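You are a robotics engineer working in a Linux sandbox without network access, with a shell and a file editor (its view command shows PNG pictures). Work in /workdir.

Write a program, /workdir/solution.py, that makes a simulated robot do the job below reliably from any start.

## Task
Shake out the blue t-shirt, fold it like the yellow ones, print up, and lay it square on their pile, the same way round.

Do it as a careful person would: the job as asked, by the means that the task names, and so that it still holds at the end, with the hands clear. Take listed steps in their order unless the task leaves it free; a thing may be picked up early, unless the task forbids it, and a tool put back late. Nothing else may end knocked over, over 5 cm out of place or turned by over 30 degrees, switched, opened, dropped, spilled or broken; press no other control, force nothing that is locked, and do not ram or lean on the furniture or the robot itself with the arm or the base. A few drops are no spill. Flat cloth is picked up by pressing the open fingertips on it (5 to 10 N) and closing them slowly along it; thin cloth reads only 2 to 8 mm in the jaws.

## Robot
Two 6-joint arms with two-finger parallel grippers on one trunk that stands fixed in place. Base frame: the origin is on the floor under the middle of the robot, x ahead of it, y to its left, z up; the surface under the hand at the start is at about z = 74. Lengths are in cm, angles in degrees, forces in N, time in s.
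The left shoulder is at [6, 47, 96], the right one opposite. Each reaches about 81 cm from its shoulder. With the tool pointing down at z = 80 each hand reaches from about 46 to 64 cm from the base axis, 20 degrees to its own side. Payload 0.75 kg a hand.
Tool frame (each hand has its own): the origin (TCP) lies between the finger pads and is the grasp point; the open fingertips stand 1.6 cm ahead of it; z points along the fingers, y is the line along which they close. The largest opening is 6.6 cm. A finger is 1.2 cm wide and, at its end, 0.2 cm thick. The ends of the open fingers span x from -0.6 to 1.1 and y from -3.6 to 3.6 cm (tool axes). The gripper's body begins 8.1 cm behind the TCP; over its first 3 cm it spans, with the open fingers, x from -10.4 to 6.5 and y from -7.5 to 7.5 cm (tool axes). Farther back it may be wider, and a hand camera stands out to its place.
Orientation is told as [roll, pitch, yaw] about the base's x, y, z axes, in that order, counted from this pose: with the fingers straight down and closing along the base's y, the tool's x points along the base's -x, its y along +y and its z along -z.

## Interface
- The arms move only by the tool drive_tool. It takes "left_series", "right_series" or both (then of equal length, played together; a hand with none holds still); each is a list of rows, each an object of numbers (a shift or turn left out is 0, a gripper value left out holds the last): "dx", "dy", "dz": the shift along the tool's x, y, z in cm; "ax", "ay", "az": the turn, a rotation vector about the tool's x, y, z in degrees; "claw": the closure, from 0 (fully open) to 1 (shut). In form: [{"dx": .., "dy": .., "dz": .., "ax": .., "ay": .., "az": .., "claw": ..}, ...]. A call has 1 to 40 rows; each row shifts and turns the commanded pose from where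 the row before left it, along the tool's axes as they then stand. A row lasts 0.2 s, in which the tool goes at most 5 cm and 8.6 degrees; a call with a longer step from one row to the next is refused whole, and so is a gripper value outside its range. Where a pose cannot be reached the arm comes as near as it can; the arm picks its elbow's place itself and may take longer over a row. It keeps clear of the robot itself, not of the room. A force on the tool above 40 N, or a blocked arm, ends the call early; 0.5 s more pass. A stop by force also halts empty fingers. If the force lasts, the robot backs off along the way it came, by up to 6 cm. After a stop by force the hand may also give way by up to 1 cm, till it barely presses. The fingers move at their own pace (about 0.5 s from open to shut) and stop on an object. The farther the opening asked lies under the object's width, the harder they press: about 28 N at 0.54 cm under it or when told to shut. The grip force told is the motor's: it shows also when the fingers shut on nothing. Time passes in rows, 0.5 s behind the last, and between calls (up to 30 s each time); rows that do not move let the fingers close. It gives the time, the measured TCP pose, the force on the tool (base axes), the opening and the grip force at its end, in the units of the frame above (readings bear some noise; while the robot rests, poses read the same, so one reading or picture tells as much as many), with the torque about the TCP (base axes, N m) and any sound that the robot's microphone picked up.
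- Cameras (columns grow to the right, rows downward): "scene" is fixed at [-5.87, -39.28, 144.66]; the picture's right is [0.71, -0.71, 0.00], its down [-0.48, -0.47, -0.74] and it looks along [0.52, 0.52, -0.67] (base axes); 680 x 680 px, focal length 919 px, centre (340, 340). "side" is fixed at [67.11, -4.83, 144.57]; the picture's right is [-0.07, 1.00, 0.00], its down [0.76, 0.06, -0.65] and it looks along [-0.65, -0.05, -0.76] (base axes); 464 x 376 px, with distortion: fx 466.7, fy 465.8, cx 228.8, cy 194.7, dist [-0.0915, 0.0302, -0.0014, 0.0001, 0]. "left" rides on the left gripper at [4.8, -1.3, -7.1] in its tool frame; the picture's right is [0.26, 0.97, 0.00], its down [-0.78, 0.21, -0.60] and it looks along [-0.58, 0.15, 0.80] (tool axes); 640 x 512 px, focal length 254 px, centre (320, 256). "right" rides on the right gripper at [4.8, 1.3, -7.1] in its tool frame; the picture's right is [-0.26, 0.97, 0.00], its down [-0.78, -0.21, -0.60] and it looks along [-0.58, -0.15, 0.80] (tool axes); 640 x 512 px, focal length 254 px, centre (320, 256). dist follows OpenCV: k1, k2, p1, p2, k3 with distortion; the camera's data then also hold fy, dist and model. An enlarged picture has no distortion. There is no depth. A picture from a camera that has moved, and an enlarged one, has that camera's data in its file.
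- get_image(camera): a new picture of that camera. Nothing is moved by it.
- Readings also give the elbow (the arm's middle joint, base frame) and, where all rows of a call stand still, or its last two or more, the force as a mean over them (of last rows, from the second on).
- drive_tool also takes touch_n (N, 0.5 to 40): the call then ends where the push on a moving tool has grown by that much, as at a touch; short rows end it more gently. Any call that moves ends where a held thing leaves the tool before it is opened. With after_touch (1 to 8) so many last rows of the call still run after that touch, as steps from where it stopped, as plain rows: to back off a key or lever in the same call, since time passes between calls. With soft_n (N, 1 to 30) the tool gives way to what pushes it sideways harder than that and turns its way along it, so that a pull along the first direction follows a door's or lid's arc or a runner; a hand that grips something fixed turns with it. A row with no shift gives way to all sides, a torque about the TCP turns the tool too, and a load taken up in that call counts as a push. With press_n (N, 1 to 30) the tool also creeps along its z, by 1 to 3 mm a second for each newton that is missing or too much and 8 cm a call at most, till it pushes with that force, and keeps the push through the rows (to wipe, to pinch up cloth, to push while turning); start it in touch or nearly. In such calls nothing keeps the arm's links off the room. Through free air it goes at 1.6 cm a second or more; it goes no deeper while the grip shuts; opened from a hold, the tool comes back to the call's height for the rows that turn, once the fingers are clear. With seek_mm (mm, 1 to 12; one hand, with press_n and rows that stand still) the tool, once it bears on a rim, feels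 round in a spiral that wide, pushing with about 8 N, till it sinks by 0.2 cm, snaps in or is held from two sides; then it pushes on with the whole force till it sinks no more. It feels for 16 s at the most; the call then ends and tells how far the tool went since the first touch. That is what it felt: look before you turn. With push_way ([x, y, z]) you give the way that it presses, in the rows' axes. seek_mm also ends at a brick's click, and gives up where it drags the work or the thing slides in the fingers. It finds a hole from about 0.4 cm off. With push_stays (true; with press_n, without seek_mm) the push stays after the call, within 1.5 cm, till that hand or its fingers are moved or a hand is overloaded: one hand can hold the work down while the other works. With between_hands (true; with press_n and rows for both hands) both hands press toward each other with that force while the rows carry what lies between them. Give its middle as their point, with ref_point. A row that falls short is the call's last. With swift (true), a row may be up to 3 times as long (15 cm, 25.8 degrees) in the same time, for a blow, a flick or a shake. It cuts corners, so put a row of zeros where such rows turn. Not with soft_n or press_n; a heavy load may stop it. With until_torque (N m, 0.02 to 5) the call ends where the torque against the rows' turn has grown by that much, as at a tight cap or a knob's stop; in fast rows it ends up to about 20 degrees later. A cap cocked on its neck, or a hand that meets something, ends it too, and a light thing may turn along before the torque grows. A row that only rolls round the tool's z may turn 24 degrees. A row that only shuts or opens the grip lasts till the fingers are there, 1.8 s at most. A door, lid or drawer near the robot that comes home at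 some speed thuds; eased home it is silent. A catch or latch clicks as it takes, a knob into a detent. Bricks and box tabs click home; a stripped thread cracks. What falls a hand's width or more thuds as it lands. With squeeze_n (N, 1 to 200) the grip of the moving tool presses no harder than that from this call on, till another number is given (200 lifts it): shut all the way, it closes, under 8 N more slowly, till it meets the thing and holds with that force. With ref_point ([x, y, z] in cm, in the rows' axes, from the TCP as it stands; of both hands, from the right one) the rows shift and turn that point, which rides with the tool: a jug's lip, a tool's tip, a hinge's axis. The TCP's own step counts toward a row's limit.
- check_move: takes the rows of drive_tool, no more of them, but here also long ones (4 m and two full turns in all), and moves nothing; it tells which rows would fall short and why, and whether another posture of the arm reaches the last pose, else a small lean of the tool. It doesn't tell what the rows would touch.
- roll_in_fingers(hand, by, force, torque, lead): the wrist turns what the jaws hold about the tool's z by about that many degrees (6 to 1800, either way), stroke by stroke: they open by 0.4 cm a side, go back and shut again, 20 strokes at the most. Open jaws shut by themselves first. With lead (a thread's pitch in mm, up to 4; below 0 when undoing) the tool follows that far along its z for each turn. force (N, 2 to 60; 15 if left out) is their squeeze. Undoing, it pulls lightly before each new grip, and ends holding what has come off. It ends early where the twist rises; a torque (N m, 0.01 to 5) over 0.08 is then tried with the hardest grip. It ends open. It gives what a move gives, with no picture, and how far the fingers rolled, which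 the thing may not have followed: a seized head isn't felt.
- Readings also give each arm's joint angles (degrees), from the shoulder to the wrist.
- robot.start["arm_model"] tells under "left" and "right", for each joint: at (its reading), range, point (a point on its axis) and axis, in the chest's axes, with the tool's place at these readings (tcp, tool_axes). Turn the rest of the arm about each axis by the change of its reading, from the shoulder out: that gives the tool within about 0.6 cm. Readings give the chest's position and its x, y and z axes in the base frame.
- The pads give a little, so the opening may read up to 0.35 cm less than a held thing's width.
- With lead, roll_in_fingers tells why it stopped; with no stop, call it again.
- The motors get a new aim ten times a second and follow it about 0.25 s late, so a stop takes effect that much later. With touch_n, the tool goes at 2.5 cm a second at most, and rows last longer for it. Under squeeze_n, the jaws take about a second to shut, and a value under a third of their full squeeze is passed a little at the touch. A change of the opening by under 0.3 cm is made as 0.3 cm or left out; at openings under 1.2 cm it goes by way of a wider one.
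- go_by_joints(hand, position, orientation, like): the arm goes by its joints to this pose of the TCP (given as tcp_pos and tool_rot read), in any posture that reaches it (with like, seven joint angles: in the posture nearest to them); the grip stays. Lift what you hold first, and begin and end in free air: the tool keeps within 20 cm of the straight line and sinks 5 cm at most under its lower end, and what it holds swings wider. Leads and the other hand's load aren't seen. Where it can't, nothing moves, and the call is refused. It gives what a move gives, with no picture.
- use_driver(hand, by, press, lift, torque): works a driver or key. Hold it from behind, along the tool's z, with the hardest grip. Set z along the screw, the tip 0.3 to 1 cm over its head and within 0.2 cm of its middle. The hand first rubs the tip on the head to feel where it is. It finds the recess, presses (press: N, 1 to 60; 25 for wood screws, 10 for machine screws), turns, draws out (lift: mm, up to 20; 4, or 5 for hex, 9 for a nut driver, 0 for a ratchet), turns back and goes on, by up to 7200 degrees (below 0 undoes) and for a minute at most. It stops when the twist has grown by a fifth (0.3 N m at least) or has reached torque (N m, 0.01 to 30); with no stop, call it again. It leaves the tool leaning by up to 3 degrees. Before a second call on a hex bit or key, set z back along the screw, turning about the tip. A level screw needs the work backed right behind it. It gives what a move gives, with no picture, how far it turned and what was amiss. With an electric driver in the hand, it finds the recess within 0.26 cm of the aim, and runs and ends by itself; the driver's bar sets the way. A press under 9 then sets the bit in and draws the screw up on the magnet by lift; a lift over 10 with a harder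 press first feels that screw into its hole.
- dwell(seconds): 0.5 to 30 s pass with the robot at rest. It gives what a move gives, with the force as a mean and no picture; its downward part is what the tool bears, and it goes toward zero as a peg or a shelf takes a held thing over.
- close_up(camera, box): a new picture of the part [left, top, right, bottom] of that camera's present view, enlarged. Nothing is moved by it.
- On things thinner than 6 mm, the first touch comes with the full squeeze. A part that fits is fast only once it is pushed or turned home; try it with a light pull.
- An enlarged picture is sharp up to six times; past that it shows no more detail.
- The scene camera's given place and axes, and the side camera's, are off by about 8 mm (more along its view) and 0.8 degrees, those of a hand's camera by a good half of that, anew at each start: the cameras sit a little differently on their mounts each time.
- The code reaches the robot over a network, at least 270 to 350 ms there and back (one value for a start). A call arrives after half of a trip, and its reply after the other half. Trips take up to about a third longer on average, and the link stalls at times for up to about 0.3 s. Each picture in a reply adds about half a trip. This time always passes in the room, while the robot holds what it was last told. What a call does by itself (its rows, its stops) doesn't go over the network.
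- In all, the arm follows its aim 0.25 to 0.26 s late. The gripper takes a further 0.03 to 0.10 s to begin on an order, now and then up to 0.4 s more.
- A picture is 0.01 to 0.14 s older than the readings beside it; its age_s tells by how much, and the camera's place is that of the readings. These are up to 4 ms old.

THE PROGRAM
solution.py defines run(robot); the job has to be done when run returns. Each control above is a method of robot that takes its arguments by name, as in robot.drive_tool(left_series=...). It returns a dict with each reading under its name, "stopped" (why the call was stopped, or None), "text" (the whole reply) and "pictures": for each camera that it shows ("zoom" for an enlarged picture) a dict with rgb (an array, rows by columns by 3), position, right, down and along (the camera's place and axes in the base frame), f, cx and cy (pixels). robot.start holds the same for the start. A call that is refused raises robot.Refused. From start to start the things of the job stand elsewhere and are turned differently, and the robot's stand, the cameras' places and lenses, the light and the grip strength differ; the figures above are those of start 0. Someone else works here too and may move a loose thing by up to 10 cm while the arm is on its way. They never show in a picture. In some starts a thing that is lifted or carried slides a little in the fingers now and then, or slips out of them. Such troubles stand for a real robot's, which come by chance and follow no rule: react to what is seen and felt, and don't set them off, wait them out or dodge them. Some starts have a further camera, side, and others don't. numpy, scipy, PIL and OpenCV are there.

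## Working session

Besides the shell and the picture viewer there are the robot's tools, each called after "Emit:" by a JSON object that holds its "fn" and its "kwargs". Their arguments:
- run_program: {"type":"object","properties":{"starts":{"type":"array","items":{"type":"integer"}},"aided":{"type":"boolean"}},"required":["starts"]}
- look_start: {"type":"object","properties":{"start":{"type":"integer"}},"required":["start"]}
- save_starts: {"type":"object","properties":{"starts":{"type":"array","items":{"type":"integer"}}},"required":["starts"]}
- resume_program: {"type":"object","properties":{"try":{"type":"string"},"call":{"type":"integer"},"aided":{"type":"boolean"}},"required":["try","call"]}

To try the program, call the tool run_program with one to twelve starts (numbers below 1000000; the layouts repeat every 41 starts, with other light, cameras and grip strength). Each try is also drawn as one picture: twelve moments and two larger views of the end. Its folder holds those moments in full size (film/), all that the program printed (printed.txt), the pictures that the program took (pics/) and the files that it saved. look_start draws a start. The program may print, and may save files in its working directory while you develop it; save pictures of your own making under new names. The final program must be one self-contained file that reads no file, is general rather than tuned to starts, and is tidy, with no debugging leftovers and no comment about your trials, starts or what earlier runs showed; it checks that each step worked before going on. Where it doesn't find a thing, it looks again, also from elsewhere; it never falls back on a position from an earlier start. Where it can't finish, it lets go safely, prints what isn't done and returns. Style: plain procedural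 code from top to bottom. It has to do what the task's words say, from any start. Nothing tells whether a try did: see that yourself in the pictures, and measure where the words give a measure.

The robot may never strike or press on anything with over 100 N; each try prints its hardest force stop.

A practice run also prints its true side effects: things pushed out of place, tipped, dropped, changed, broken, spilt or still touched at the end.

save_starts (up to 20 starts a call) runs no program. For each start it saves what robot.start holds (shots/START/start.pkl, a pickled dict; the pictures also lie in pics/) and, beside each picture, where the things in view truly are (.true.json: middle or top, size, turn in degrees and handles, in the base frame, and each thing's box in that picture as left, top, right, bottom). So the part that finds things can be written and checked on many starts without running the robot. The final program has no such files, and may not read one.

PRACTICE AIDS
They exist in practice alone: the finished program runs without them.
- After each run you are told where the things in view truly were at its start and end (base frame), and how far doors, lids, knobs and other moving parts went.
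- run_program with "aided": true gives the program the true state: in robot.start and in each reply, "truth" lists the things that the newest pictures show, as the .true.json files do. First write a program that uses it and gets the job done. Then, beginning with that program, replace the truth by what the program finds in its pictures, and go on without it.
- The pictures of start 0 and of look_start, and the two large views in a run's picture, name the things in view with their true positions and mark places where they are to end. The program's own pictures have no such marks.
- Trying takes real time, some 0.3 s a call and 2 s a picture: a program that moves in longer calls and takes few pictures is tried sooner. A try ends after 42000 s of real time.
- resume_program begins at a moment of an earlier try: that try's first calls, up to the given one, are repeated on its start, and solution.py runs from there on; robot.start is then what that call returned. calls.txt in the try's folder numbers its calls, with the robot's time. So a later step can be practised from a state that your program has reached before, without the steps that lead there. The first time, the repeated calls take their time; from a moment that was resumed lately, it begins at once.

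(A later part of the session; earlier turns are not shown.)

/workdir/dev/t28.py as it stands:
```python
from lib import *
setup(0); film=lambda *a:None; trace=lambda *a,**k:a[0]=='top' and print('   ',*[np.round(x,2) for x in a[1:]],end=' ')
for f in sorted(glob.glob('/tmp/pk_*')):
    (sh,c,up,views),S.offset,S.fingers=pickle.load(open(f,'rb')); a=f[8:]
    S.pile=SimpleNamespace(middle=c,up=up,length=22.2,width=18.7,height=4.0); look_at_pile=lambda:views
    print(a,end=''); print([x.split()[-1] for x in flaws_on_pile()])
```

```bash
cd /workdir/dev; sed -i 's/setup(0); film=/import lib\nsetup(0); lib.film=/; s/; trace=lambda/; lib.trace=lambda/; s/; look_at_pile=lambda/; lib.look_at_pile=lambda/' t28.py; python3 t28.py
```

```text
010_11['pile']
010_18['pile']
010_27['pile']
010_4['pile']
011_10    [-11.96 -10.03  11.7    9.74] 2.5 23.11 19.51 0.91 [-6.29 -0.17] 1.47 2.19 []
011_13    [-11.99 -10.11   9.45  12.3 ] 1.5 20.8 22.12 0.91 [-5.5  -0.88] 2.27 3.33 ['differs', "pile's"]
011_22    [-12.76  -9.05   9.78  10.7 ] 2.5 22.22 19.46 0.91 [-4.58 -0.58] 1.54 2.12 []
011_36    [-12.18  -8.64  11.3   10.72] 3.0 22.78 19.05 0.91 [-5.28 -0.64] 2.44 2.23 []
011_4    [-11.23 -13.95  11.32  12.54] -2.5 21.95 25.6 0.84 [-6.32  0.5 ] 4.21 2.18 ['differs', "pile's", 'square']
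012_43    [-12.35 -10.41  10.11   8.53] 3.0 21.63 18.9 0.91 [-5.71 -0.54] 1.09 8.69 ['creased']
012_45    [-12.48  -9.59  10.99  11.41] 5.0 22.6 20.47 0.91 [-6.29 -1.8 ] 2.21 2.53 ['off']
012_51    [-12.32 -10.26  11.3   10.28] 6.0 22.28 20.12 0.93 [-5.71  0.03] 1.65 3.13 []
012_54    [-12.23  -9.87  11.49  11.55] 9.0 22.39 20.97 0.91 [-5.5  -1.57] 2.35 2.0 ['square']
012_58    [-11.83 -12.18  11.18  10.8 ] 1.5 22.1 22.62 0.89 [-5.56 -0.56] 2.64 3.05 ['differs', "pile's", 'square']
012_63    [-10.53 -10.45  12.04  11.04] 3.5 22.21 21.27 0.9 [-6.18 -1.46] 2.06 3.25 []
012_66    [-11.06 -10.37  11.34   9.64] 0.5 21.81 19.82 0.93 [-6.28 -0.6 ] 1.31 3.69 []
012_68    [-12.59 -10.35  11.33  11.52] 8.5 22.29 21.35 0.91 [-5.71 -1.46] 2.96 2.3 ['square']
012_77    [-11.56 -12.27  10.25  11.6 ] 5.5 21.25 23.41 0.86 [-5.63 -0.84] 3.04 2.72 ['differs', "pile's", 'square']
013_42    [-10.9  -10.71  11.95  10.54] 1.5 22.12 20.89 0.89 [-5.23  0.3 ] 2.34 4.12 ['creased']
013_46    [-11.27  -9.34  11.48   9.69] 5.5 22.15 18.5 0.9 [-5.26 -0.87] 1.64 4.13 ['creased']
013_47    [-12.11  -9.49   8.66   9.14] -3.5 20.27 18.2 0.92 [-5.4  -0.24] 0.79 4.54 ['differs', "pile's", 'creased']
013_48    [-11.53  -9.43  10.96   9.61] 4.0 21.48 18.54 0.93 [-6.07  0.01] 1.78 4.2 ['creased']
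013_49    [-12.09 -10.2   11.69  10.07] 2.5 23.05 19.7 0.93 [-5.11 -0.51] 1.81 2.23 []
013_50    [-11.76 -10.57  10.45  10.18] 4.0 20.87 20.6 0.9 [-5.74  0.47] 1.37 2.42 []
013_53    [-11.89  -9.82  10.89   9.81] 0.5 22.15 19.43 0.92 [-6.07  0.05] 1.55 2.29 []
013_55    [-13.11  -9.14   8.14   8.64] -1.0 20.4 17.5 0.85 [-4.22 -0.27] 0.86 8.97 ['differs', "pile's", 'square', 'creased']
013_56    [-11.37  -8.25   9.7    8.77] 4.5 20.57 16.6 0.91 [-5.55 -0.74] 1.7 7.51 ['differs', 'creased']
013_57    [-11.7   -9.11  10.79   8.33] 2.5 21.36 17.65 0.87 [-5.84 -1.01] 0.62 5.33 ['creased']
013_60    [-11.58  -8.97   7.92   8.85] 7.5 18.86 17.56 0.83 [-5.32 -0.76] 1.09 7.01 ['differs', "pile's", 'square', 'creased']
014_62    [-11.09 -10.01  11.39   9.71] 1.5 21.9 19.55 0.94 [-5.83 -0.74] 0.9 2.12 []
014_64    [-11.52 -10.35  11.32  10.36] 3.5 22.1 20.31 0.95 [-5.76 -0.88] 0.95 2.29 []
014_65    [-11.66 -10.19  11.58   9.44] 0.0 22.69 19.3 0.93 [-5.55  0.26] 1.34 2.41 []
014_67    [-11.65 -10.12  11.34  10.22] 2.0 22.21 19.97 0.93 [-5.8   0.35] 1.15 2.3 []
014_69    [-11.58 -11.35  11.45  10.84] 2.5 21.97 21.64 0.92 [-5.9  -0.68] 1.7 2.98 ['differs']
014_71    [-11.84 -10.76  11.4   10.35] 3.0 22.3 20.66 0.92 [-5.94  0.45] 1.85 2.89 []
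014_85    [-11.58 -10.07  11.91  10.13] 0.5 22.97 19.82 0.94 [-5.44  0.13] 0.94 2.57 []
```

```bash
cd /workdir; ls; ls src dev runs | head -150; wc -l solution.py src/*; cat dev/e12.py; cat dev/build.sh
```

```text
__pycache__
dev
old
pics
runs
shots
solution.py
src
start0
v
dev:
ba.py
ba2.py
base.py
big.py
build.sh
e10.py
e11.py
e12.py
e2.py
e3.py
e4.py
e5.py
e6.py
e7.py
e8.py
e9.py
ed.py
lib.py
mock.py
ov.py
sheet.py
t1.py
t10.py
t11.py
t12.py
t13.py
t14.py
t15.py
t16.py
t17.py
t18.py
t19.py
t2.py
t20.py
t21.py
t22.py
t23.py
t24.py
t25.py
t26.py
t27.py
t28.py
t3.py
t4.py
t5.py
t6.py
t7.py
t8.py
t9.py
tracer.py
util.py

runs:
003_start0
004_start0
004_start10
004_start18
004_start2
004_start4
004_start6
005_start0
005_start10
005_start11
005_start13
005_start15
005_start17
005_start18
005_start19
005_start2
005_start27
005_start4
005_start6
006_start0
006_start10
006_start11
006_start13
006_start17
006_start18
006_start19
006_start2
006_start22
006_start27
006_start4
006_start6
007_start0
007_start1
007_start23
007_start24
007_start28
007_start31
007_start36
007_start39
007_start8
008_start0
008_start1
008_start23
008_start31
008_start39
008_start8
009_start0
009_start10
009_start11
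009_start13
009_start17
009_start18
009_start2
009_start22
009_start25
009_start27
009_start36
009_start4
010_start0
010_start10
010_start11
010_start13
010_start17
010_start18
010_start2
010_start22
010_start25
010_start27
010_start36
010_start4
011_start0
011_start10
011_start11
011_start13
011_start17
011_start18
011_start2
011_start22
011_start25
011_start27
011_start36
011_start4
012_start41
012_start43
012_start45
012_start51
012_start52
012_start54
012_start58
012_start59
012_start63
012_start66
012_start68
012_start77
013_start42
013_start44
  1381 solution.py
    84 src/a_head.py
    81 src/b_arm.py
   133 src/c_move.py
    92 src/d_cal.py
   257 src/e_see.py
   139 src/f_grip.py
   170 src/g_look.py
   140 src/h_shake.py
    35 src/i_fold.py
   103 src/j_pile.py
    80 src/k_main.py
  2695 total


V=SimpleNamespace(n=0)
_run=run; _flaws=flaws_on_pile
def run(robot):
    global MOST_STEPS, MOST_LAYINGS, flaws_on_pile
    k=STARTS.index(start_id()) if start_id() in STARTS else start_id()%12
    V.taut=[0.7,1.0][k//2%2]; V.cap=[1.0,3.0][k%2]
    MOST_STEPS=16; MOST_LAYINGS=2
    def flaws_on_pile():
        f=_flaws(); trace('flaws',f); V.n+=1; return f+['forced']*(V.n==1)
    S.robot=robot; trace('variant',vars(V))
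    try: _run(robot); film('end'); look_at_pile()
    except Exception as e:
        import traceback; trace('STOP',traceback.format_exc()); print('stop:',repr(e)[:80])
STARTS=[73,74,75,76, 78,79,80,102, 111,113,137,142]
#!/bin/bash
# usage: build.sh experiment.py
cd /workdir; cat src/[a-y]_*.py dev/tracer.py "$@" > solution.py; python3 -m py_compile solution.py && wc -l solution.py
```

```bash
cd /workdir; cat src/a_head.py src/b_arm.py src/c_move.py src/d_cal.py
```

```text
"""Shake out the blue t-shirt, fold it like the yellow ones and lay it on their pile."""
import re
from copy import copy
from types import SimpleNamespace

import cv2
import numpy as np
from scipy import ndimage
from scipy.spatial import cKDTree
from scipy.spatial.transform import Rotation

HANDS = ("left", "right")
SIDE = {"left": 1, "right": -1}
OTHER = {"left": "right", "right": "left"}
TABLE = 74.0
UP = np.array([0.0, 0.0, 1.0])
TOOL_DOWN = np.diag([-1.0, 1.0, -1.0])
TIP = 1.6
JAW = 6.6
HELD = 0.08

S = SimpleNamespace()


class GiveUp(Exception):
    """The job cannot be carried on."""


class Mishap(Exception):
    """A step went wrong; the job goes on from what is seen."""


# ---------------------------------------------------------------- geometry

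def norm(v):
    return float(np.linalg.norm(v))


def unit(v):
    return np.asarray(v, float) / max(norm(v), 1e-9)


def heading(degrees):
    return np.array([np.cos(np.radians(degrees)), np.sin(np.radians(degrees))])


def bearing(v):
    return float(np.degrees(np.arctan2(v[1], v[0])))


def wrap(degrees, period=360.0):
    return (degrees + period / 2) % period - period / 2


def left_of(v):
    return np.array([-v[1], v[0]])


def turned(v, degrees):
    return np.asarray(v) * heading(degrees)[0] + left_of(v) * heading(degrees)[1]


def above(xy, height):
    return np.array([xy[0], xy[1], TABLE + height])


def turn(vector):
    return Rotation.from_rotvec(vector, degrees=True).as_matrix()


def tilted(frame, way, degrees):
    """A tool frame whose fingers are swung from pointing down toward this level way."""
    return turn(degrees * unit(np.cross([way[0], way[1], 0], UP))) @ frame


def turn_between(a, b):
    """Rotation vector, in a's axes, that turns frame a into frame b."""
    return Rotation.from_matrix(a.T @ b).as_rotvec(degrees=True)


def tool_axes(roll_pitch_yaw):
    return Rotation.from_euler("xyz", roll_pitch_yaw, degrees=True).as_matrix() @ TOOL_DOWN


# ---------------------------------------------------------------- arms

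JOINTS = [0, 1, 3, 4, 5, 6]
ELBOW_SET = np.array([0, -11.3, 11.3, 0, 0, 0])
LIMITS = np.array([[-165, 165], [-98, 68.3], [28, 170], [-165, 165], [10, 119], [-166, 166]])


def read_arms(start):
    """Shoulder places and link lengths, from the arm model."""
    S.shoulder, S.links = {}, {}
    for hand in HANDS:
        model = start["arm_model"][hand]
        chain = np.array([model["point"][1], model["point"][3], model["point"][5], model["tcp"]])
        S.shoulder[hand] = chain[0] + start["chest position"]
        S.links[hand] = np.linalg.norm(np.diff(chain, axis=0), axis=1)


def joint_axes(hand, q):
    """Each joint's axis and a point on it, then the TCP and the tool's axes."""
    sign = -SIDE[hand]
    axes = np.array([[0, 0, sign], [0, 1, 0], [0, 1, 0], [0, 0, sign], [0, 1, 0], [0, 0, sign]], float)
    upper, fore, tool = S.links[hand]
    place, frame, ways, points = S.shoulder[hand], np.eye(3), [], []
    for axis, angle, length in zip(axes, q - ELBOW_SET, (0, upper, fore, 0, 0, tool)):
        ways.append(frame @ axis)
        points.append(place)
        frame = frame @ turn(axis * angle)
        place = place + length * frame[:, 2]
    return np.array(ways), np.array(points), place, frame


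def forward(hand, q):
    return joint_axes(hand, q)[2:]


def inverse(hand, place, frame):
    """Joint angles for a tool pose, elbow up; a wrist out of reach gives a straight arm."""
    upper, fore, tool = S.links[hand]
    wrist = place - tool * frame[:, 2] - S.shoulder[hand]
    swing = np.arctan2(wrist[1], wrist[0])
    bend = np.arccos(np.clip((wrist @ wrist - upper ** 2 - fore ** 2) / (2 * upper * fore), -1, 1))
    rise = (np.arctan2(wrist[2], np.hypot(wrist[0], wrist[1]))
            + np.arctan2(fore * np.sin(bend), upper + fore * np.cos(bend)))
    hinge = np.array([-np.sin(swing), np.cos(swing), 0])
    along = np.cos(rise - bend) * np.array([np.cos(swing), np.sin(swing), 0]) + np.sin(rise - bend) * UP
    pitch_axis = unit(np.cross(along, frame[:, 2]))
    twist = np.arctan2(np.cross(hinge, pitch_axis) @ along, hinge @ pitch_axis)
    pitch = np.arccos(np.clip(along @ frame[:, 2], -1, 1))
    roll = np.arctan2(np.cross(pitch_axis, frame[:, 1]) @ frame[:, 2], pitch_axis @ frame[:, 1])
    sign = -SIDE[hand]
    return np.degrees([sign * swing, np.pi / 2 - rise, bend, sign * twist, pitch, sign * roll]) + ELBOW_SET


def motor_angles(hand, place, frame):
    return inverse(hand, place + S.nudge[hand], frame) - S.offset[hand][:6]


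def reaches(hand, place, frame):
    q = motor_angles(hand, place, frame)
    return bool(np.all(q > LIMITS[:, 0]) and np.all(q < LIMITS[:, 1]))


def leaning(hand, place, frame, least=0.0):
    """The frame, leaned away from the shoulder by as little as it takes to reach the place."""
    for lean in np.arange(least, 100.0, 1.5):
        leaned = tilted(frame, place - S.shoulder[hand], lean)
        if reaches(hand, place, leaned):
            return leaned
    return None


def read_joints(hand, reading=None):
    """Joint angles that give exactly the pose that was read."""
    reading = reading or S.reading
    return inverse(hand, np.array(reading[hand + "_tcp_pos"]), tool_axes(reading[hand + "_tool_rot"]))


def true_pose(hand):
    return forward(hand, read_joints(hand) + S.offset[hand][:6])


# ---------------------------------------------------------------- moving

def pose(place=None, frame=None, gap=None):
    """What a hand is to reach: TCP, tool axes and opening. What is left out stays."""
    return place, frame, gap


def rows_for(legs):
    """Cut legs into steps of one row each. A leg holds a pose for one or both hands, and may
    give the least number of rows ("rows") and the longest step ("step")."""
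    now, steps = dict(S.goal), []
    for leg in legs:
        ends = {hand: tuple(old if new is None else new for old, new in zip(now[hand], leg.get(hand, pose())))
                for hand in HANDS}
        step, count = leg.get("step", 4.6), leg.get("rows", 1)
        turns = {hand: turn_between(now[hand][1], ends[hand][1]) for hand in HANDS}
        joints = {hand: [inverse(hand, *end[hand][:2]) for end in (now, ends)] for hand in HANDS}
        rolls = {hand: abs(joints[hand][1][5] - joints[hand][0][5]) for hand in HANDS}
        for hand in HANDS:
            angle = max(norm(turns[hand]), 0.8 * rolls[hand] * (rolls[hand] > 100))
            count = max(count, int(np.ceil(max(norm(ends[hand][0] - now[hand][0]) / step, angle / (1.7 * max(step, 4.6))))))
        for share in np.arange(1, count + 1) / count:
            steps.append({})
            for hand in HANDS:
                place = now[hand][0] + share * (ends[hand][0] - now[hand][0])
                frame = now[hand][1] @ turn(share * turns[hand])
                if max(norm(turns[hand]), rolls[hand]) > 100:
                    first, last = joints[hand]
                    frame = forward(hand, first + share * (last - first))[1]
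                if not reaches(hand, place, frame):
                    frame = leaning(hand, place, frame)
                    if frame is None:
                        raise Mishap("the %s hand cannot reach %s" % (hand, place.round()))
                steps[-1][hand] = (place, frame, now[hand][2] + share * (ends[hand][2] - now[hand][2]))
        now = dict(steps[-1])
    return steps


def motor_rows(steps, limit):
    """The rows that drive_tool takes, each with its goal, the command that it leads to and the steps done by then."""
    aim, rows = dict(S.aim), []
    for number, step in enumerate(steps):
        ends = {hand: forward(hand, motor_angles(hand, *step[hand][:2])) for hand in HANDS}
        parts = int(np.ceil(max(max(norm(ends[hand][0] - aim[hand][0]) / 4.98,
                                    norm(turn_between(aim[hand][1], ends[hand][1])) / 8.58, 1e-6)
                                for hand in HANDS) / limit))
        for left in range(parts, 0, -1):
            row = {}
            for hand in HANDS:
                place, frame = aim[hand]
                shift, twist = (ends[hand][0] - place) / left, turn_between(frame, ends[hand][1]) / left
                values = [*(frame.T @ shift), *twist, np.clip(1 - step[hand][2] / JAW, 0, 1)]
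                row[hand] = dict(zip(("dx", "dy", "dz", "ax", "ay", "az", "claw"), np.round(values, 5).tolist()))
                aim[hand] = (place + shift, frame @ turn(twist))
            rows.append(SimpleNamespace(values=row, goal=step, aim=dict(aim), done=number + (left == 1)))
    return rows


def move(*legs, swift=False):
    """Play the legs. Raises Mishap if an arm is stopped or a hand loses the cloth."""
    hands = [hand for hand in HANDS if any(hand in leg for leg in legs)]
    steps = rows_for(legs)
    for _ in range(8):
        rows = motor_rows(steps, 3 if swift else 1)[:40]
        series = {hand + "_series": [row.values[hand] for row in rows] for hand in hands}
        S.reading = S.robot.drive_tool(**series, swift=swift)
        stop = S.reading["stopped"] or ""
        stop_row = re.search(r"row (\d+).*left the tool", stop)
        last = rows[int(stop_row.group(1)) - 1] if stop_row else rows[-1]
        astray = not stop and any(norm(true_pose(hand)[0] - last.goal[hand][0]) > 6.0 for hand in hands)
        for hand in hands:
            S.goal[hand], S.aim[hand] = last.goal[hand], last.aim[hand]
            S.adrift[hand] |= bool(stop or astray or "out of reach" in S.reading["text"])
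            if stop or astray:
                S.goal[hand], S.aim[hand] = (*true_pose(hand), last.goal[hand][2]), forward(hand, read_joints(hand))
        trace("move", len(rows), reading=True)
        if any(width(hand) < HELD for hand in S.holding):
            raise Mishap("the cloth slipped out")
        if astray or stop and not stop_row:
            raise Mishap(stop or "an arm fell short")
        steps = steps[max(last.done - bool(stop), 0):]
        if not steps:
            return
    raise Mishap("the arms keep stopping")


def anchor(hand):
    """Go to the present goal by joints, so that the command is known exactly again."""
    S.nudge[hand], S.adrift[hand] = np.zeros(3), False
    goal = rows_for([{hand: pose()}])[-1][hand]
    aim = forward(hand, motor_angles(hand, *goal[:2]))
    angles = Rotation.from_matrix(aim[1] @ TOOL_DOWN).as_euler("xyz", degrees=True)
    S.reading = S.robot.go_by_joints(hand=hand, position=aim[0].tolist(), orientation=angles.tolist(),
                                     like=list(S.reading[hand + "_joint angles"]))
    S.goal[hand], S.aim[hand] = goal, aim
    trace("anchor", hand, reading=True)


def trim(hands):
    """Add to the command what the soft joints have left the hands short of, sideways."""
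    for hand in hands:
        short = (S.goal[hand][0] - true_pose(hand)[0]) * [1, 1, 0]
        S.nudge[hand] = np.clip(S.nudge[hand] + 0.8 * short, -1.2, 1.2)


def width(hand):
    return S.reading[hand + "_grip_width"]


def snap(hand):
    view = as_view(hand, S.robot.get_image(camera=hand)["pictures"][hand], S.reading)
    trace("snap", hand, view=view)
    return view


def wake(robot):
    S.robot, S.reading = robot, robot.start
    read_arms(robot.start)
    S.offset = {hand: np.zeros(len(OFFSET_SPREAD)) for hand in HANDS}
    S.goal = {hand: (*true_pose(hand), JAW) for hand in HANDS}
    S.aim = {hand: S.goal[hand][:2] for hand in HANDS}
    S.nudge = {hand: np.zeros(3) for hand in HANDS}
    S.adrift = {hand: True for hand in HANDS}
    S.holding, S.released, S.print_up = {}, [], False
    S.pile, S.home, S.load = None, None, 0.0


def upright(hand, place, yaw, lean=0.0):
    """An open hand at this place, as nearly upright as it can be; yaw is told for the left hand."""
    place = np.array(place, float)
    return pose(place, leaning(hand, place, tool_axes([0, 0, yaw * SIDE[hand]]), lean), JAW)


# ---------------------------------------------------------------- cameras

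OFFSET_SPREAD = np.array([1.2, 0.5, 0.5, 2.5, 2.0, 2.5, 0.4, 0.4, 0.4, 0.35, 0.35, 0.35])


def as_view(hand, picture, reading):
    """A hand's picture with its camera's place in the tool's axes and the joint angles."""
    place, frame = np.array(reading[hand + "_tcp_pos"]), tool_axes(reading[hand + "_tool_rot"])
    u, _, v = np.linalg.svd(np.array([picture["right"], picture["down"], picture["along"]]).T)
    return SimpleNamespace(hand=hand, rgb=picture["rgb"], q=read_joints(hand, reading), f=picture["f"],
                           centre=np.array([picture["cx"], picture["cy"]]) - 0.5,
                           mount=frame.T @ (picture["position"] - place), mount_axes=frame.T @ u @ v)


def camera_pose(view, offset=None):
    offset = S.offset[view.hand] if offset is None else offset
    place, frame = forward(view.hand, view.q + offset[:6])
    return place + frame @ (view.mount + offset[9:]), frame @ turn(offset[6:9]) @ view.mount_axes


def find_fingers(views):
    """Pixels that stay dark in all of a hand's views are its own open fingers."""
    brightest = np.max([cv2.blur(v.rgb.astype(np.float32), (3, 3)).max(2) for v in views], axis=0)
    dark = cv2.morphologyEx((brightest < 0.62 * np.median(brightest[:150])).astype(np.uint8),
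                            cv2.MORPH_OPEN, np.ones((3, 3)))
    labels = ndimage.label(dark)[0]
    rim = np.r_[labels[-1], labels[250:, 0], labels[250:, -1]]
    return cv2.dilate(np.isin(labels, rim[rim > 0]).astype(np.uint8), np.ones((9, 9))) > 0


def match_views(views):
    """Pairs of rays to the same feature: the views' numbers and the rays in the cameras' axes."""
    sift, found = cv2.SIFT_create(contrastThreshold=0.015), []
    for view in views:
        gray = cv2.cvtColor(np.ascontiguousarray(view.rgb), cv2.COLOR_RGB2GRAY)
        keys, marks = sift.detectAndCompute(gray, (~S.fingers[view.hand]).astype(np.uint8))
        pixels = np.array([key.pt for key in keys]) - 0.25
        found.append(((pixels - view.centre) / view.f, np.sqrt(marks / marks.sum(1)[:, None])))
    pairs = []
    for i, (spots_i, marks_i) in enumerate(found):
        for j, (spots_j, marks_j) in enumerate(found[:i]):
            unlike = 2 - 2 * marks_i @ marks_j.T
            best, second = np.partition(unlike, 1, axis=1)[:, :2].T
            partner = unlike.argmin(1)
            sure = (best < 0.55 * second) & (unlike.argmin(0)[partner] == np.arange(len(partner)))
            a, b = spots_i[sure], spots_j[partner[sure]]
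            if len(a) < 12:
                continue
            agree = cv2.findEssentialMat(a, b, np.eye(3), cv2.RANSAC, 0.999, 1.0 / views[i].f)[1]
            if agree is not None and agree.sum() >= 10:
                pairs += [(i, j, *unit([*p, 1]), *unit([*r, 1])) for p, r, ok in zip(a, b, agree) if ok]
    pairs = np.array(pairs).reshape(-1, 8)
    return pairs[:, 0].astype(int), pairs[:, 1].astype(int), pairs[:, 2:5], pairs[:, 5:]


def calibrate(views):
    """Fit the joints' zero errors and the cameras' mounts, so that matched rays meet, and
    those that meet near the table's top meet on it. Returns whether the fit is good."""
    S.fingers = {hand: find_fingers([v for v in views if v.hand == hand]) for hand in HANDS}
    first, second, rays_a, rays_b = match_views(views)

    def misses(x):
        offsets = dict(zip(HANDS, x.reshape(2, -1) * OFFSET_SPREAD))
        places, frames = map(np.array, zip(*[camera_pose(v, offsets[v.hand]) for v in views]))
        a = np.einsum("nij,nj->ni", frames[first], rays_a)
        b = np.einsum("nij,nj->ni", frames[second], rays_b)
        span = places[first] - places[second]
        across_a, across_b = np.cross(span, a), np.cross(span, b)
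        skew = (across_a * b).sum(1) / np.sqrt((across_a ** 2 + across_b ** 2).sum(1) + 1e-9)
        crossing = np.cross(a, b)
        sine = np.linalg.norm(crossing, axis=1) + 1e-9
        depth = -(across_b * crossing).sum(1) / sine ** 2
        return skew * views[0].f, places[first] + depth[:, None] * a, sine

    x = np.zeros(2 * len(OFFSET_SPREAD))
    for tolerance in (12.0, 12.0, 4.0, 4.0, 1.5, 1.5, 0.6, 0.6, 0.6, 0.6):
        skew, points, sine = misses(x)
        on_table = ((sine > 0.2) & (np.abs(points[:, 2] - TABLE) < 1.0) & (tolerance < 1)
                    & (np.abs(points[:, 0] - 60) < 35) & (np.abs(points[:, 1]) < 50))
        errors = []
        for nudge in np.vstack([0 * x, 1e-3 * np.eye(len(x))]):
            skew, points, _ = misses(x + nudge)
            errors.append(np.r_[skew, 1.5 * (points[on_table, 2] - TABLE)])
        error, slope = errors[0], (np.array(errors[1:]) - errors[0]).T / 1e-3
        weighed = slope.T / (1 + (error / tolerance) ** 2) / 0.6 ** 2
        x -= np.linalg.solve(weighed @ slope + np.eye(len(x)), weighed @ error + x)
    S.offset = dict(zip(HANDS, x.reshape(2, -1) * OFFSET_SPREAD))
    fits = np.abs(misses(x)[0]) < 0.7
    trace("calibration", len(first), fits.mean(), on_table.sum(), np.median(points[on_table, 2]), S.offset)
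    return fits.sum() > 300 and fits.mean() > 0.6
```

```bash
cd /workdir; cat src/e_see.py src/f_grip.py
```

```text
# ---------------------------------------------------------------- seeing

SCALE = 5
ORIGIN = np.array([8.0, -70.0])
GRID = ORIGIN + np.stack(np.mgrid[:85 * SCALE, :135 * SCALE], axis=-1) / SCALE
UNSEEN, BLUE, YELLOW, RED, GREEN, WOOD = range(6)
BODY_WIDTH, SHIRT_LENGTH, PRINT_PLACE = 32.0, 43.5, 25.4


def disc(radius):
    size = 2 * int(round(radius * SCALE)) + 1
    return cv2.getStructuringElement(cv2.MORPH_ELLIPSE, (size, size))


def grown(mask, by):
    return cv2.morphologyEx(mask.astype(np.uint8), cv2.MORPH_DILATE if by > 0 else cv2.MORPH_ERODE, disc(abs(by))) > 0


def area(mask):
    return mask.sum() / SCALE ** 2


def largest(mask):
    labels, count = ndimage.label(mask)
    return labels == 1 + np.bincount(labels.ravel())[1:].argmax() if count else mask


def value_at(chart, points):
    return ndimage.map_coordinates(chart.astype(np.float32), np.moveaxis((points - ORIGIN) * SCALE, -1, 0), order=1)


def colours(view):
    """Each pixel's colour class. Grey and dark pixels may be the robot itself, and tell nothing."""
    r, g, b = np.moveaxis(cv2.GaussianBlur(view.rgb.astype(np.float32) + 1, (0, 0), 0.7), 2, 0)
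    cold, fresh = (b - r) / (b + r), (g - r) / (g + r)
    blue = cv2.morphologyEx(((cold > 0.1) & (b - r > 12)).astype(np.uint8), cv2.MORPH_OPEN, np.ones((2, 2)))
    blue = (cv2.dilate(blue, np.ones((3, 3))) > 0) & (cold > -0.1)
    warm = (cold < -0.42) & (r > 60) | (cold < -0.2) & (r > 140)
    hue = fresh - 0.48 * cold
    hue -= np.median(hue[warm & (np.abs(hue) < 0.05)]) if (warm & (np.abs(hue) < 0.05)).any() else 0.0
    yellow = warm & np.where(r < 250, (hue > 0.06) & (cold < -0.3), (g > 185) & (b < 0.52 * g))
    green = (fresh > 0.04) & (cold < -0.08) & (g > 80)
    return np.select([S.fingers[view.hand], blue, green, warm & (hue < -0.085), yellow, warm],
                     [UNSEEN, BLUE, GREEN, RED, YELLOW, WOOD], UNSEEN).astype(np.uint8)


def from_above(view, picture, height):
    """A picture as it falls on the level plane at this height over the table."""
    place, axes = camera_pose(view)
    rays = ((GRID - place[:2]) @ axes[:2] + (TABLE + height - place[2]) * axes[2]).astype(np.float32)
    pixels = (view.f * rays[..., :2] / np.maximum(rays[..., 2:], 1e-3) + view.centre).astype(np.float32)
    return cv2.remap(picture, np.clip(pixels, -9, 9999), None, cv2.INTER_NEAREST)


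def classes_at(view, height):
    if not hasattr(view, "classes"):
        view.classes = colours(view)
    return from_above(view, view.classes, height)


def slant(view):
    """By how many degrees the view of each place is off the vertical."""
    place = camera_pose(view)[0]
    return np.degrees(np.arctan2(np.linalg.norm(GRID - place[:2], axis=2), place[2] - TABLE))


def hull_of(mask):
    corners = cv2.convexHull(cv2.findNonZero(mask.astype(np.uint8)))
    return cv2.fillConvexPoly(np.zeros(mask.shape, np.uint8), corners, 1) > 0


def blue_with_print(chart):
    """The blue cloth in one view, with the print that it carries."""
    cloth = grown(grown(chart == BLUE, -0.2), 0.2)
    labels = ndimage.label(grown(grown(chart == RED, -0.4), 0.6) | (chart == GREEN))[0]
    for label in np.unique(labels[grown(cloth, 0.6)]):
        rim = chart[grown(labels == label, 0.8) & (labels != label)]
        if label and (rim == BLUE).sum() > max(0.25 * (rim != UNSEEN).sum(), (rim == YELLOW).sum()):
            cloth |= grown(labels == label, -0.2)
    return ndimage.binary_fill_holes(grown(grown(cloth, 0.6), -0.6))


def steepest(views, seen, leeway):
    """For each view, the places that it shows about as steeply as the best view does."""
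    slants = np.where(seen, [slant(view) for view in views], 999.0)
    return slants < np.minimum(slants.min(0) + leeway, 70.0)


def find_shirt(views, height):
    """The blue shirt as the steepest views agree on it, or None."""
    charts = np.array([classes_at(view, height) for view in views])
    cloths = np.array([blue_with_print(chart) for chart in charts])
    counts = steepest(views, cloths | (charts != UNSEEN), 9.0)
    cloth = (counts & cloths).any(0) & ~(counts & ~cloths).any(0)
    cloth = ndimage.binary_fill_holes(largest(grown(grown(cloth, -0.4), 0.4)))
    ink = grown(grown(cloth & (counts & (charts == RED)).any(0), -0.4), 0.4)
    return shape_of(cloth, ink) if area(cloth) > 80 else None


def outline(mask):
    """The mask's border as points a quarter of a centimetre apart, anticlockwise."""
    border = max(cv2.findContours(mask.astype(np.uint8), cv2.RETR_EXTERNAL, cv2.CHAIN_APPROX_NONE)[0], key=len)
    points = ndimage.gaussian_filter1d(ORIGIN + border[::-1, 0, ::-1] / SCALE, 1.0, axis=0, mode="wrap")
    if (points[:, 0] * np.roll(points[:, 1], -1) - points[:, 1] * np.roll(points[:, 0], -1)).sum() < 0:
        points = points[::-1]
    way = np.r_[0, np.cumsum(np.linalg.norm(np.diff(points, axis=0), axis=1))]
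    return np.stack([np.interp(np.arange(0, way[-1], 0.25), way, column) for column in points.T], axis=1)


def shape_of(mask, ink):
    """A mask with its outline, the outline's normals and how much of a disc round each point is cloth."""
    points, kernel = outline(mask), disc(3.0).astype(np.float32)
    tangents = np.roll(points, -3, axis=0) - np.roll(points, 3, axis=0)
    normals = tangents[:, ::-1] * [1, -1] / (np.linalg.norm(tangents, axis=1, keepdims=True) + 1e-9)
    shares = value_at(cv2.filter2D(mask.astype(np.float32), -1, kernel / kernel.sum()), points)
    return SimpleNamespace(mask=mask, ink=ink, points=points, normals=normals, middle=GRID[mask].mean(0),
                           shares=ndimage.gaussian_filter1d(shares, 1.0, mode="wrap"))


def corner_at(shape, index):
    """A point of the outline with the way out of the cloth."""
    place, cloth = shape.points[index], GRID[shape.mask]
    out = unit(place - cloth[np.linalg.norm(cloth - place, axis=1) < 3.0].mean(0))
    return SimpleNamespace(place=place, out=out, share=shape.shares[index], index=index)


def find_corners(shape):
    sharpest = shape.shares == ndimage.minimum_filter1d(shape.shares, 21, mode="wrap")
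    return [corner_at(shape, index) for index in np.flatnonzero(sharpest & (shape.shares < 0.44))]


def straight_edge(shape, out, among):
    """The longest straight stretch of the outline that faces about this way, or None."""
    best = np.zeros(len(shape.points), bool)
    for angle in bearing(out) + np.arange(-25, 26):
        facing, depth = among & (shape.normals @ heading(angle) > 0.75), shape.points @ heading(angle)
        lines = facing & (np.abs(depth - depth[facing][::3, None]) < 0.4)
        if len(lines) and lines.sum(1).max() > best.sum():
            best = lines[lines.sum(1).argmax()]
    if best.sum() < 12:
        return None
    middle = shape.points[best].mean(0)
    normal = np.linalg.svd(shape.points[best] - middle, full_matrices=False)[2][1]
    return SimpleNamespace(middle=middle, out=normal * np.sign(normal @ out))


def find_hem(shape):
    """The end of the shirt that best fits the lower part of a flat body: its corners, left and right as
    seen from above, and the area by which it misses that shape."""
    steps, fits = np.arange(-45, 45, 0.5), []
    for angle in range(0, 360, 2):
        up = heading(angle)
        places = shape.middle + steps[:, None, None] * up + steps[None, :, None] * left_of(up)
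        cloth = value_at(shape.mask, places) / 4
        inside = cv2.boxFilter(cloth, -1, (64, 36), anchor=(32, 0), normalize=False, borderType=cv2.BORDER_CONSTANT)
        round_ = cv2.boxFilter(cloth, -1, (80, 44), anchor=(40, 8), normalize=False, borderType=cv2.BORDER_CONSTANT)
        misfit = 32 * 18 - 2 * inside + round_
        fits.append((float(misfit.min()), angle, *(places.reshape(-1, 2)[misfit.argmin()] - 0.25 * (up + left_of(up)))))
    misfit, angle, *middle = min(fits)
    up, corners = heading(angle), []
    for out in (left_of(up), -left_of(up)):
        near = np.linalg.norm(shape.points - middle - out * BODY_WIDTH / 2, axis=1) < 8.0
        corners.append(corner_at(shape, int((shape.points @ unit(out - up) - 6.0 * shape.shares + 99 * near).argmax())))
    trace("hem", misfit, angle, np.array(middle))
    return SimpleNamespace(corners=corners, misfit=misfit)


def lie_of(shirt):
    """How the shirt lies, if it is smooth and print up with its hem near the robot, else None: the hem's middle,
    the ways to the collar and to the left, its length and the sides that are not yet folded."""
    lower = shirt.points[:, 0] < shirt.points[:, 0].min() + 23
    edges = {hand: straight_edge(shirt, heading(90 * SIDE[hand]), lower) for hand in HANDS}
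    end = straight_edge(shirt, heading(180), lower)
    if not (all(edges.values()) and end and area(shirt.ink) > 50):
        return None
    ink = GRID[shirt.ink].mean(0)
    halves = {hand: (edge.middle - ink) @ edge.out for hand, edge in edges.items()}
    spread = [hand for hand in HANDS if abs(halves[hand] - BODY_WIDTH / 2) < 2.0]
    up = unit(-end.out - sum(SIDE[hand] * left_of(edges[hand].out) for hand in spread or HANDS))
    hem = ink + ((end.middle - ink) @ up) * up
    length = ((shirt.points - hem) @ up).max()
    folded = [hand for hand in HANDS if 5.0 < halves[hand] < 10.5
              and (SIDE[hand] * (shirt.points - hem) @ left_of(up)).max() < halves[hand] + 3.6]
    trace("lie", hem, bearing(up), "halves", np.array(list(halves.values())), "length", length, "ink", norm(ink - hem), spread, folded)
    if (len(spread + folded) < 2 or abs(norm(ink - hem) - PRINT_PLACE) > 2.5
            or abs(length - SHIRT_LENGTH) > (1.6 if len(spread) == 2 else 3.5)):
        return None
    return SimpleNamespace(hem=hem, up=up, across=left_of(up), length=length, spread=spread)


def ends_of(shirt, point, way):
    """Where a line enters the shirt and where it leaves it."""
    points = point + np.arange(-50, 50, 0.2)[:, None] * way
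    return points[value_at(shirt.mask, points) > 0.5][[0, -1]]


def has_moved(shirt, views):
    """Whether these views show bare table where the shirt was, or a shirt that was spread beyond its outline."""
    charts = np.array([np.where(slant(view) < 55, classes_at(view, 0.3), UNSEEN) for view in views])
    bare, covered = area((charts == WOOD) & grown(shirt.mask, -1.0)), area((charts == BLUE) & ~grown(shirt.mask, 1.5))
    trace("moved", bare, covered)
    return bare > 6 or covered > 10 and lie_of(shirt) is not None


def yellow_at(views, height):
    """The yellow shirts' outline at this height and the print within it."""
    charts = np.array([classes_at(view, height) for view in views])
    counts = steepest(views, charts != UNSEEN, 18.0)
    yellow = largest(grown(grown((counts & (charts == YELLOW)).sum(0) > 0.6 * counts.sum(0), -0.4), 0.4))
    if area(yellow) < 150:
        return yellow, yellow & False
    return hull_of(yellow), hull_of(yellow) & ((counts & (charts == RED)).sum(0) > 0.5 * counts.sum(0))


def box_of(mask, about):
    """The rectangle round a mask: its middle, its size and that of its axes which is nearest to `about`."""
    points = GRID[mask]

    def bounds(angle, rest):
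        return np.percentile(points @ np.array([heading(angle), heading(angle + 90)]).T, [rest, 100 - rest], axis=0)

    angle = min(bearing(about) + np.arange(-45, 45, 0.5), key=lambda angle: np.diff(bounds(angle, 1.0), axis=0).prod())
    up, (low, high) = heading(angle), bounds(angle, 0.4)
    axes = np.array([up, left_of(up)])
    return SimpleNamespace(middle=(low + high) / 2 @ axes, up=up, length=high[0] - low[0] + 0.3,
                           width=high[1] - low[1] + 0.3)


def pile_height(views):
    """The height at which the views agree best on the yellow shirts' print, or None."""
    mask, ink = yellow_at(views, 4.0)
    if area(ink) < 10:
        return None
    heights, spread = np.arange(1.5, 9.0, 0.5), []
    for height in heights:
        charts = np.array([classes_at(view, height)[grown(ink, 3.0) & grown(mask, -2.0)] for view in views])
        spread.append(((charts == RED).sum(0) * (charts == YELLOW).sum(0)).sum())
    return float(heights[np.argmin(spread)])


def find_pile(views, height):
    """The pile's middle, the way its collars point and its size, or None."""
    mask, ink = yellow_at(views, height - 0.8)
    if area(ink) < 10:
        return None
    pile = box_of(mask, GRID[mask].mean(0) - GRID[ink].mean(0))
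    pile.height = height
    return pile


def find_clutter(views):
    """Where red things other than the shirts lie on the table."""
    charts = np.array([classes_at(view, 2.0) for view in views])
    shirts = grown(((charts == BLUE) | (charts == YELLOW)).sum(0) > 0.4 * (charts != UNSEEN).sum(0), 2.0)
    red = ((charts == RED).sum(0) >= 2) & ((charts == RED).sum(0) > (charts == WOOD).sum(0))
    red &= ~ndimage.binary_fill_holes(shirts) & (GRID[..., 0] > 24) & (GRID[..., 1] > -56) & (GRID[..., 1] < 0)
    return grown(grown(grown(red, 1.6), -2.0), 1.2)


# ---------------------------------------------------------------- gripping

BODY = np.array([[x, y * side, z] for side in (-1, 1) for x, y, z in
                 [(3.5, 7.5, -8.1), (-3.5, 7.5, -8.1), (6.5, 3.0, -6.0), (-10.4, 3.0, -8.1), (0.0, 6.5, -4.0),
                  (0.0, 3.5, -4.0), (-7.0, 3.0, -8.1), (4.0, 4.0, -22.0), (-4.0, 4.0, -22.0)]])
STAND_FRONT, STAND_TOP = 18.0, 84.0
PRESS = 0.5


def outside(box, points):
    """How far points lie outside a rectangle."""
    offsets = np.abs((np.asarray(points) - box.middle) @ np.array([box.up, left_of(box.up)]).T)
    return (offsets - [box.length / 2, box.width / 2]).max(-1)


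def corners_of(box):
    return np.array([box.middle + (a * box.length * box.up + b * box.width * left_of(box.up)) / 2
                     for a in (-1, 1) for b in (-1, 1)])


def floor_at(spot):
    """The height at which fingertips come to bear on cloth at this spot."""
    return S.pile.height + 0.8 if outside(S.pile, spot) < 0 else 0.0


def body_clear(place, frame):
    """Whether the gripper's body keeps off the table, the pile and the robot's own stand."""
    points = place + BODY @ frame.T
    floor = TABLE + np.where(outside(S.pile, points[:, :2]) < 1.5, S.pile.height + S.load + 0.8, 1.5)
    return bool(np.all(points[:, 2] > np.where(points[:, 0] < STAND_FRONT + 1.0, STAND_TOP + 1.5, floor)))


def fingers_clear(place, frame, gap):
    points = place + np.array([[x, side * (gap / 2 + out), z] for side in (-1, 1) for x in (-0.6, 1.1)
                               for out, z in ((0.3, TIP), (1.2, -1.5))]) @ frame.T
    return bool(np.all((outside(S.pile, points[:, :2]) > 0.8) | (points[:, 2] > TABLE + S.pile.height)))


def grips_on(hand, spot, way, slack, gap, swing=0.0, to=()):
    """The grips on this spot that close about along `way` with both fingertips level, and that
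    leave the wrist free to turn by `swing` on its way `to` further places."""
    outward, grips = [bearing(np.subtract(place, S.shoulder[hand][:2])) for place in (spot, *to)], []
    for off in range(-slack, slack + 1, 10):
        for yaw in (bearing(way) + off - 90, bearing(way) + off + 90):
            roll = wrap(yaw - outward[0])
            strain = max([abs(roll)] + [abs(roll + swing + outward[0] - later) for later in outward[1:]])
            for lean in range(-42, 43, 3) if strain < 146 else ():
                frame = tool_axes([0, lean, yaw])
                place = above(spot, floor_at(spot)) - TIP * frame[:, 2]
                if (body_clear(place, frame) and fingers_clear(place, frame, gap) and reaches(hand, place, frame)
                        and reaches(hand, place + 6 * UP, frame)):
                    grips.append(SimpleNamespace(spot=spot, way=turned(way, off), yaw=yaw, frame=frame, gap=gap,
                                                 cost=abs(lean) + 0.6 * abs(off) + 0.1 * strain))
    return grips


def plan_grips(wishes, slack, gap, swing=0.0, to=None):
    """The easiest grips for both hands that keep them apart, or None. Each hand's wishes are
    spots with a way to close along, the best first."""
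    options = [next(filter(None, (grips_on(hand, spot, way, slack, gap, swing, to[hand] if to else ())
                                  for spot, way in wishes[hand])), None) for hand in HANDS]
    if None in options:
        return None
    between = np.r_[options[0][0].spot - options[1][0].spot, 0]
    bulges = [[(-side * (BODY - [0, 0, TIP]) @ grip.frame.T @ unit(between)).max() for grip in grips]
              for side, grips in zip((1, -1), options)]
    costs = np.add.outer(*[[grip.cost for grip in grips] for grips in options])
    costs[np.add.outer(*bulges) > norm(between) - 3.5] = np.inf
    best = np.unravel_index(costs.argmin(), costs.shape)
    return {hand: grips[index] for hand, grips, index in zip(HANDS, options, best)} if costs[best] < np.inf else None


def tips_at(hand, place, frame, gap=None, strict=True):
    """The pose that has the middle between the fingertips at this place, leaning if it must."""
    for lean in sorted(np.arange(-30, 100.0, 1.5), key=abs):
        leaned = tilted(frame, place - S.shoulder[hand], lean)
        if reaches(hand, place - TIP * leaned[:, 2], leaned):
            return pose(place - TIP * leaned[:, 2], leaned, gap)
    if strict:
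        raise Mishap("the %s hand cannot reach %s" % (hand, place.round()))
    return None


def holding_at(places, swing=0.0, trail=(0.0, 0.0), **more):
    """A leg that takes the held spots to these places, the hands turned by `swing` since the grip.
    Hands that are near each other keep their lean; their fingers trail by the vector `trail`, in degrees."""
    leg, near = {}, norm(np.subtract(places["left"], places["right"])) < 25
    for hand, grip in S.holding.items():
        frame = turn(swing * UP) @ (grip.frame if near else tool_axes([0, 0, grip.yaw]))
        for rise in np.arange(0, 4.1, 0.5):
            leg[hand] = tips_at(hand, places[hand] + rise * UP, tilted(frame, trail, norm(trail)), strict=rise == 4)
            if leg[hand] and body_clear(*leg[hand][:2]):
                break
    return leg | more


def pinch(shirt, grips, edge=False):
    """Press the open fingertips on the cloth and close them slowly. At an edge, the inner finger
    keeps its place while the outer one closes along the table."""
    middle = np.mean([grip.spot for grip in grips.values()], axis=0)

    def leg(height, shut=0.0, apart=0.0, **more):
        poses = {}
        for hand, grip in grips.items():
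            spot = grip.spot - edge * shut * grip.gap / 2 * grip.way
            spot = spot + max(0.0, apart - norm(grip.spot - middle)) * unit(grip.spot - middle)
            poses[hand] = tips_at(hand, above(spot, floor_at(grip.spot) + height), grip.frame, grip.gap * (1 - shut))
        return poses | more

    trace("pinch", [(g.spot.round(1), round(g.yaw), round(np.degrees(np.arccos(min(1, -g.frame[2, 2]))))) for g in grips.values()])
    move(leg(18.0, apart=15.0), leg(10.0))
    if len(grips) == 2 and has_moved(shirt, [snap(hand) for hand in grips]):
        raise Mishap("the shirt has been moved")
    move(leg(3.5))
    trim(grips)
    move(leg(0.7), leg(-PRESS), leg(-PRESS))
    move(leg(0.1 - PRESS, 1.0, rows=4 if edge else 6), leg(0.3 - PRESS, 1.0))
    S.holding = {hand: grip for hand, grip in grips.items() if width(hand) > HELD}
    if len(S.holding) < len(grips):
        raise Mishap("the pinch missed")


def let_go(way=(0.0, 0.0)):
    """Open the hands that are shut, draw them off the cloth along this way and lift them clear."""
    hands, S.holding = [hand for hand in HANDS if S.goal[hand][2] < JAW], {}
    if not hands:
        return
    way, places = np.r_[way, 0], {hand: S.goal[hand][0] for hand in HANDS}
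    between = (places["left"] - places["right"]) * [1, 1, 0]
    apart = unit(between) * (norm(between) < 25)
    S.released = [places[hand][:2] for hand in hands]
    move({hand: pose(places[hand] + 0.4 * UP + 0.4 * way, None, 3.0) for hand in hands} | {"rows": 2},
         {hand: pose(places[hand] + 1.5 * UP + 1.2 * way) for hand in hands} | {"rows": 2},
         {hand: pose(places[hand] + 5 * UP + 2.0 * way + 0.5 * SIDE[hand] * apart) for hand in hands},
         {hand: pose(np.r_[(places[hand] + 6 * SIDE[hand] * apart)[:2], max(places[hand][2] + 5, 97.0)], None, JAW)
          for hand in hands})
    S.nudge = {hand: np.zeros(3) for hand in HANDS}
```

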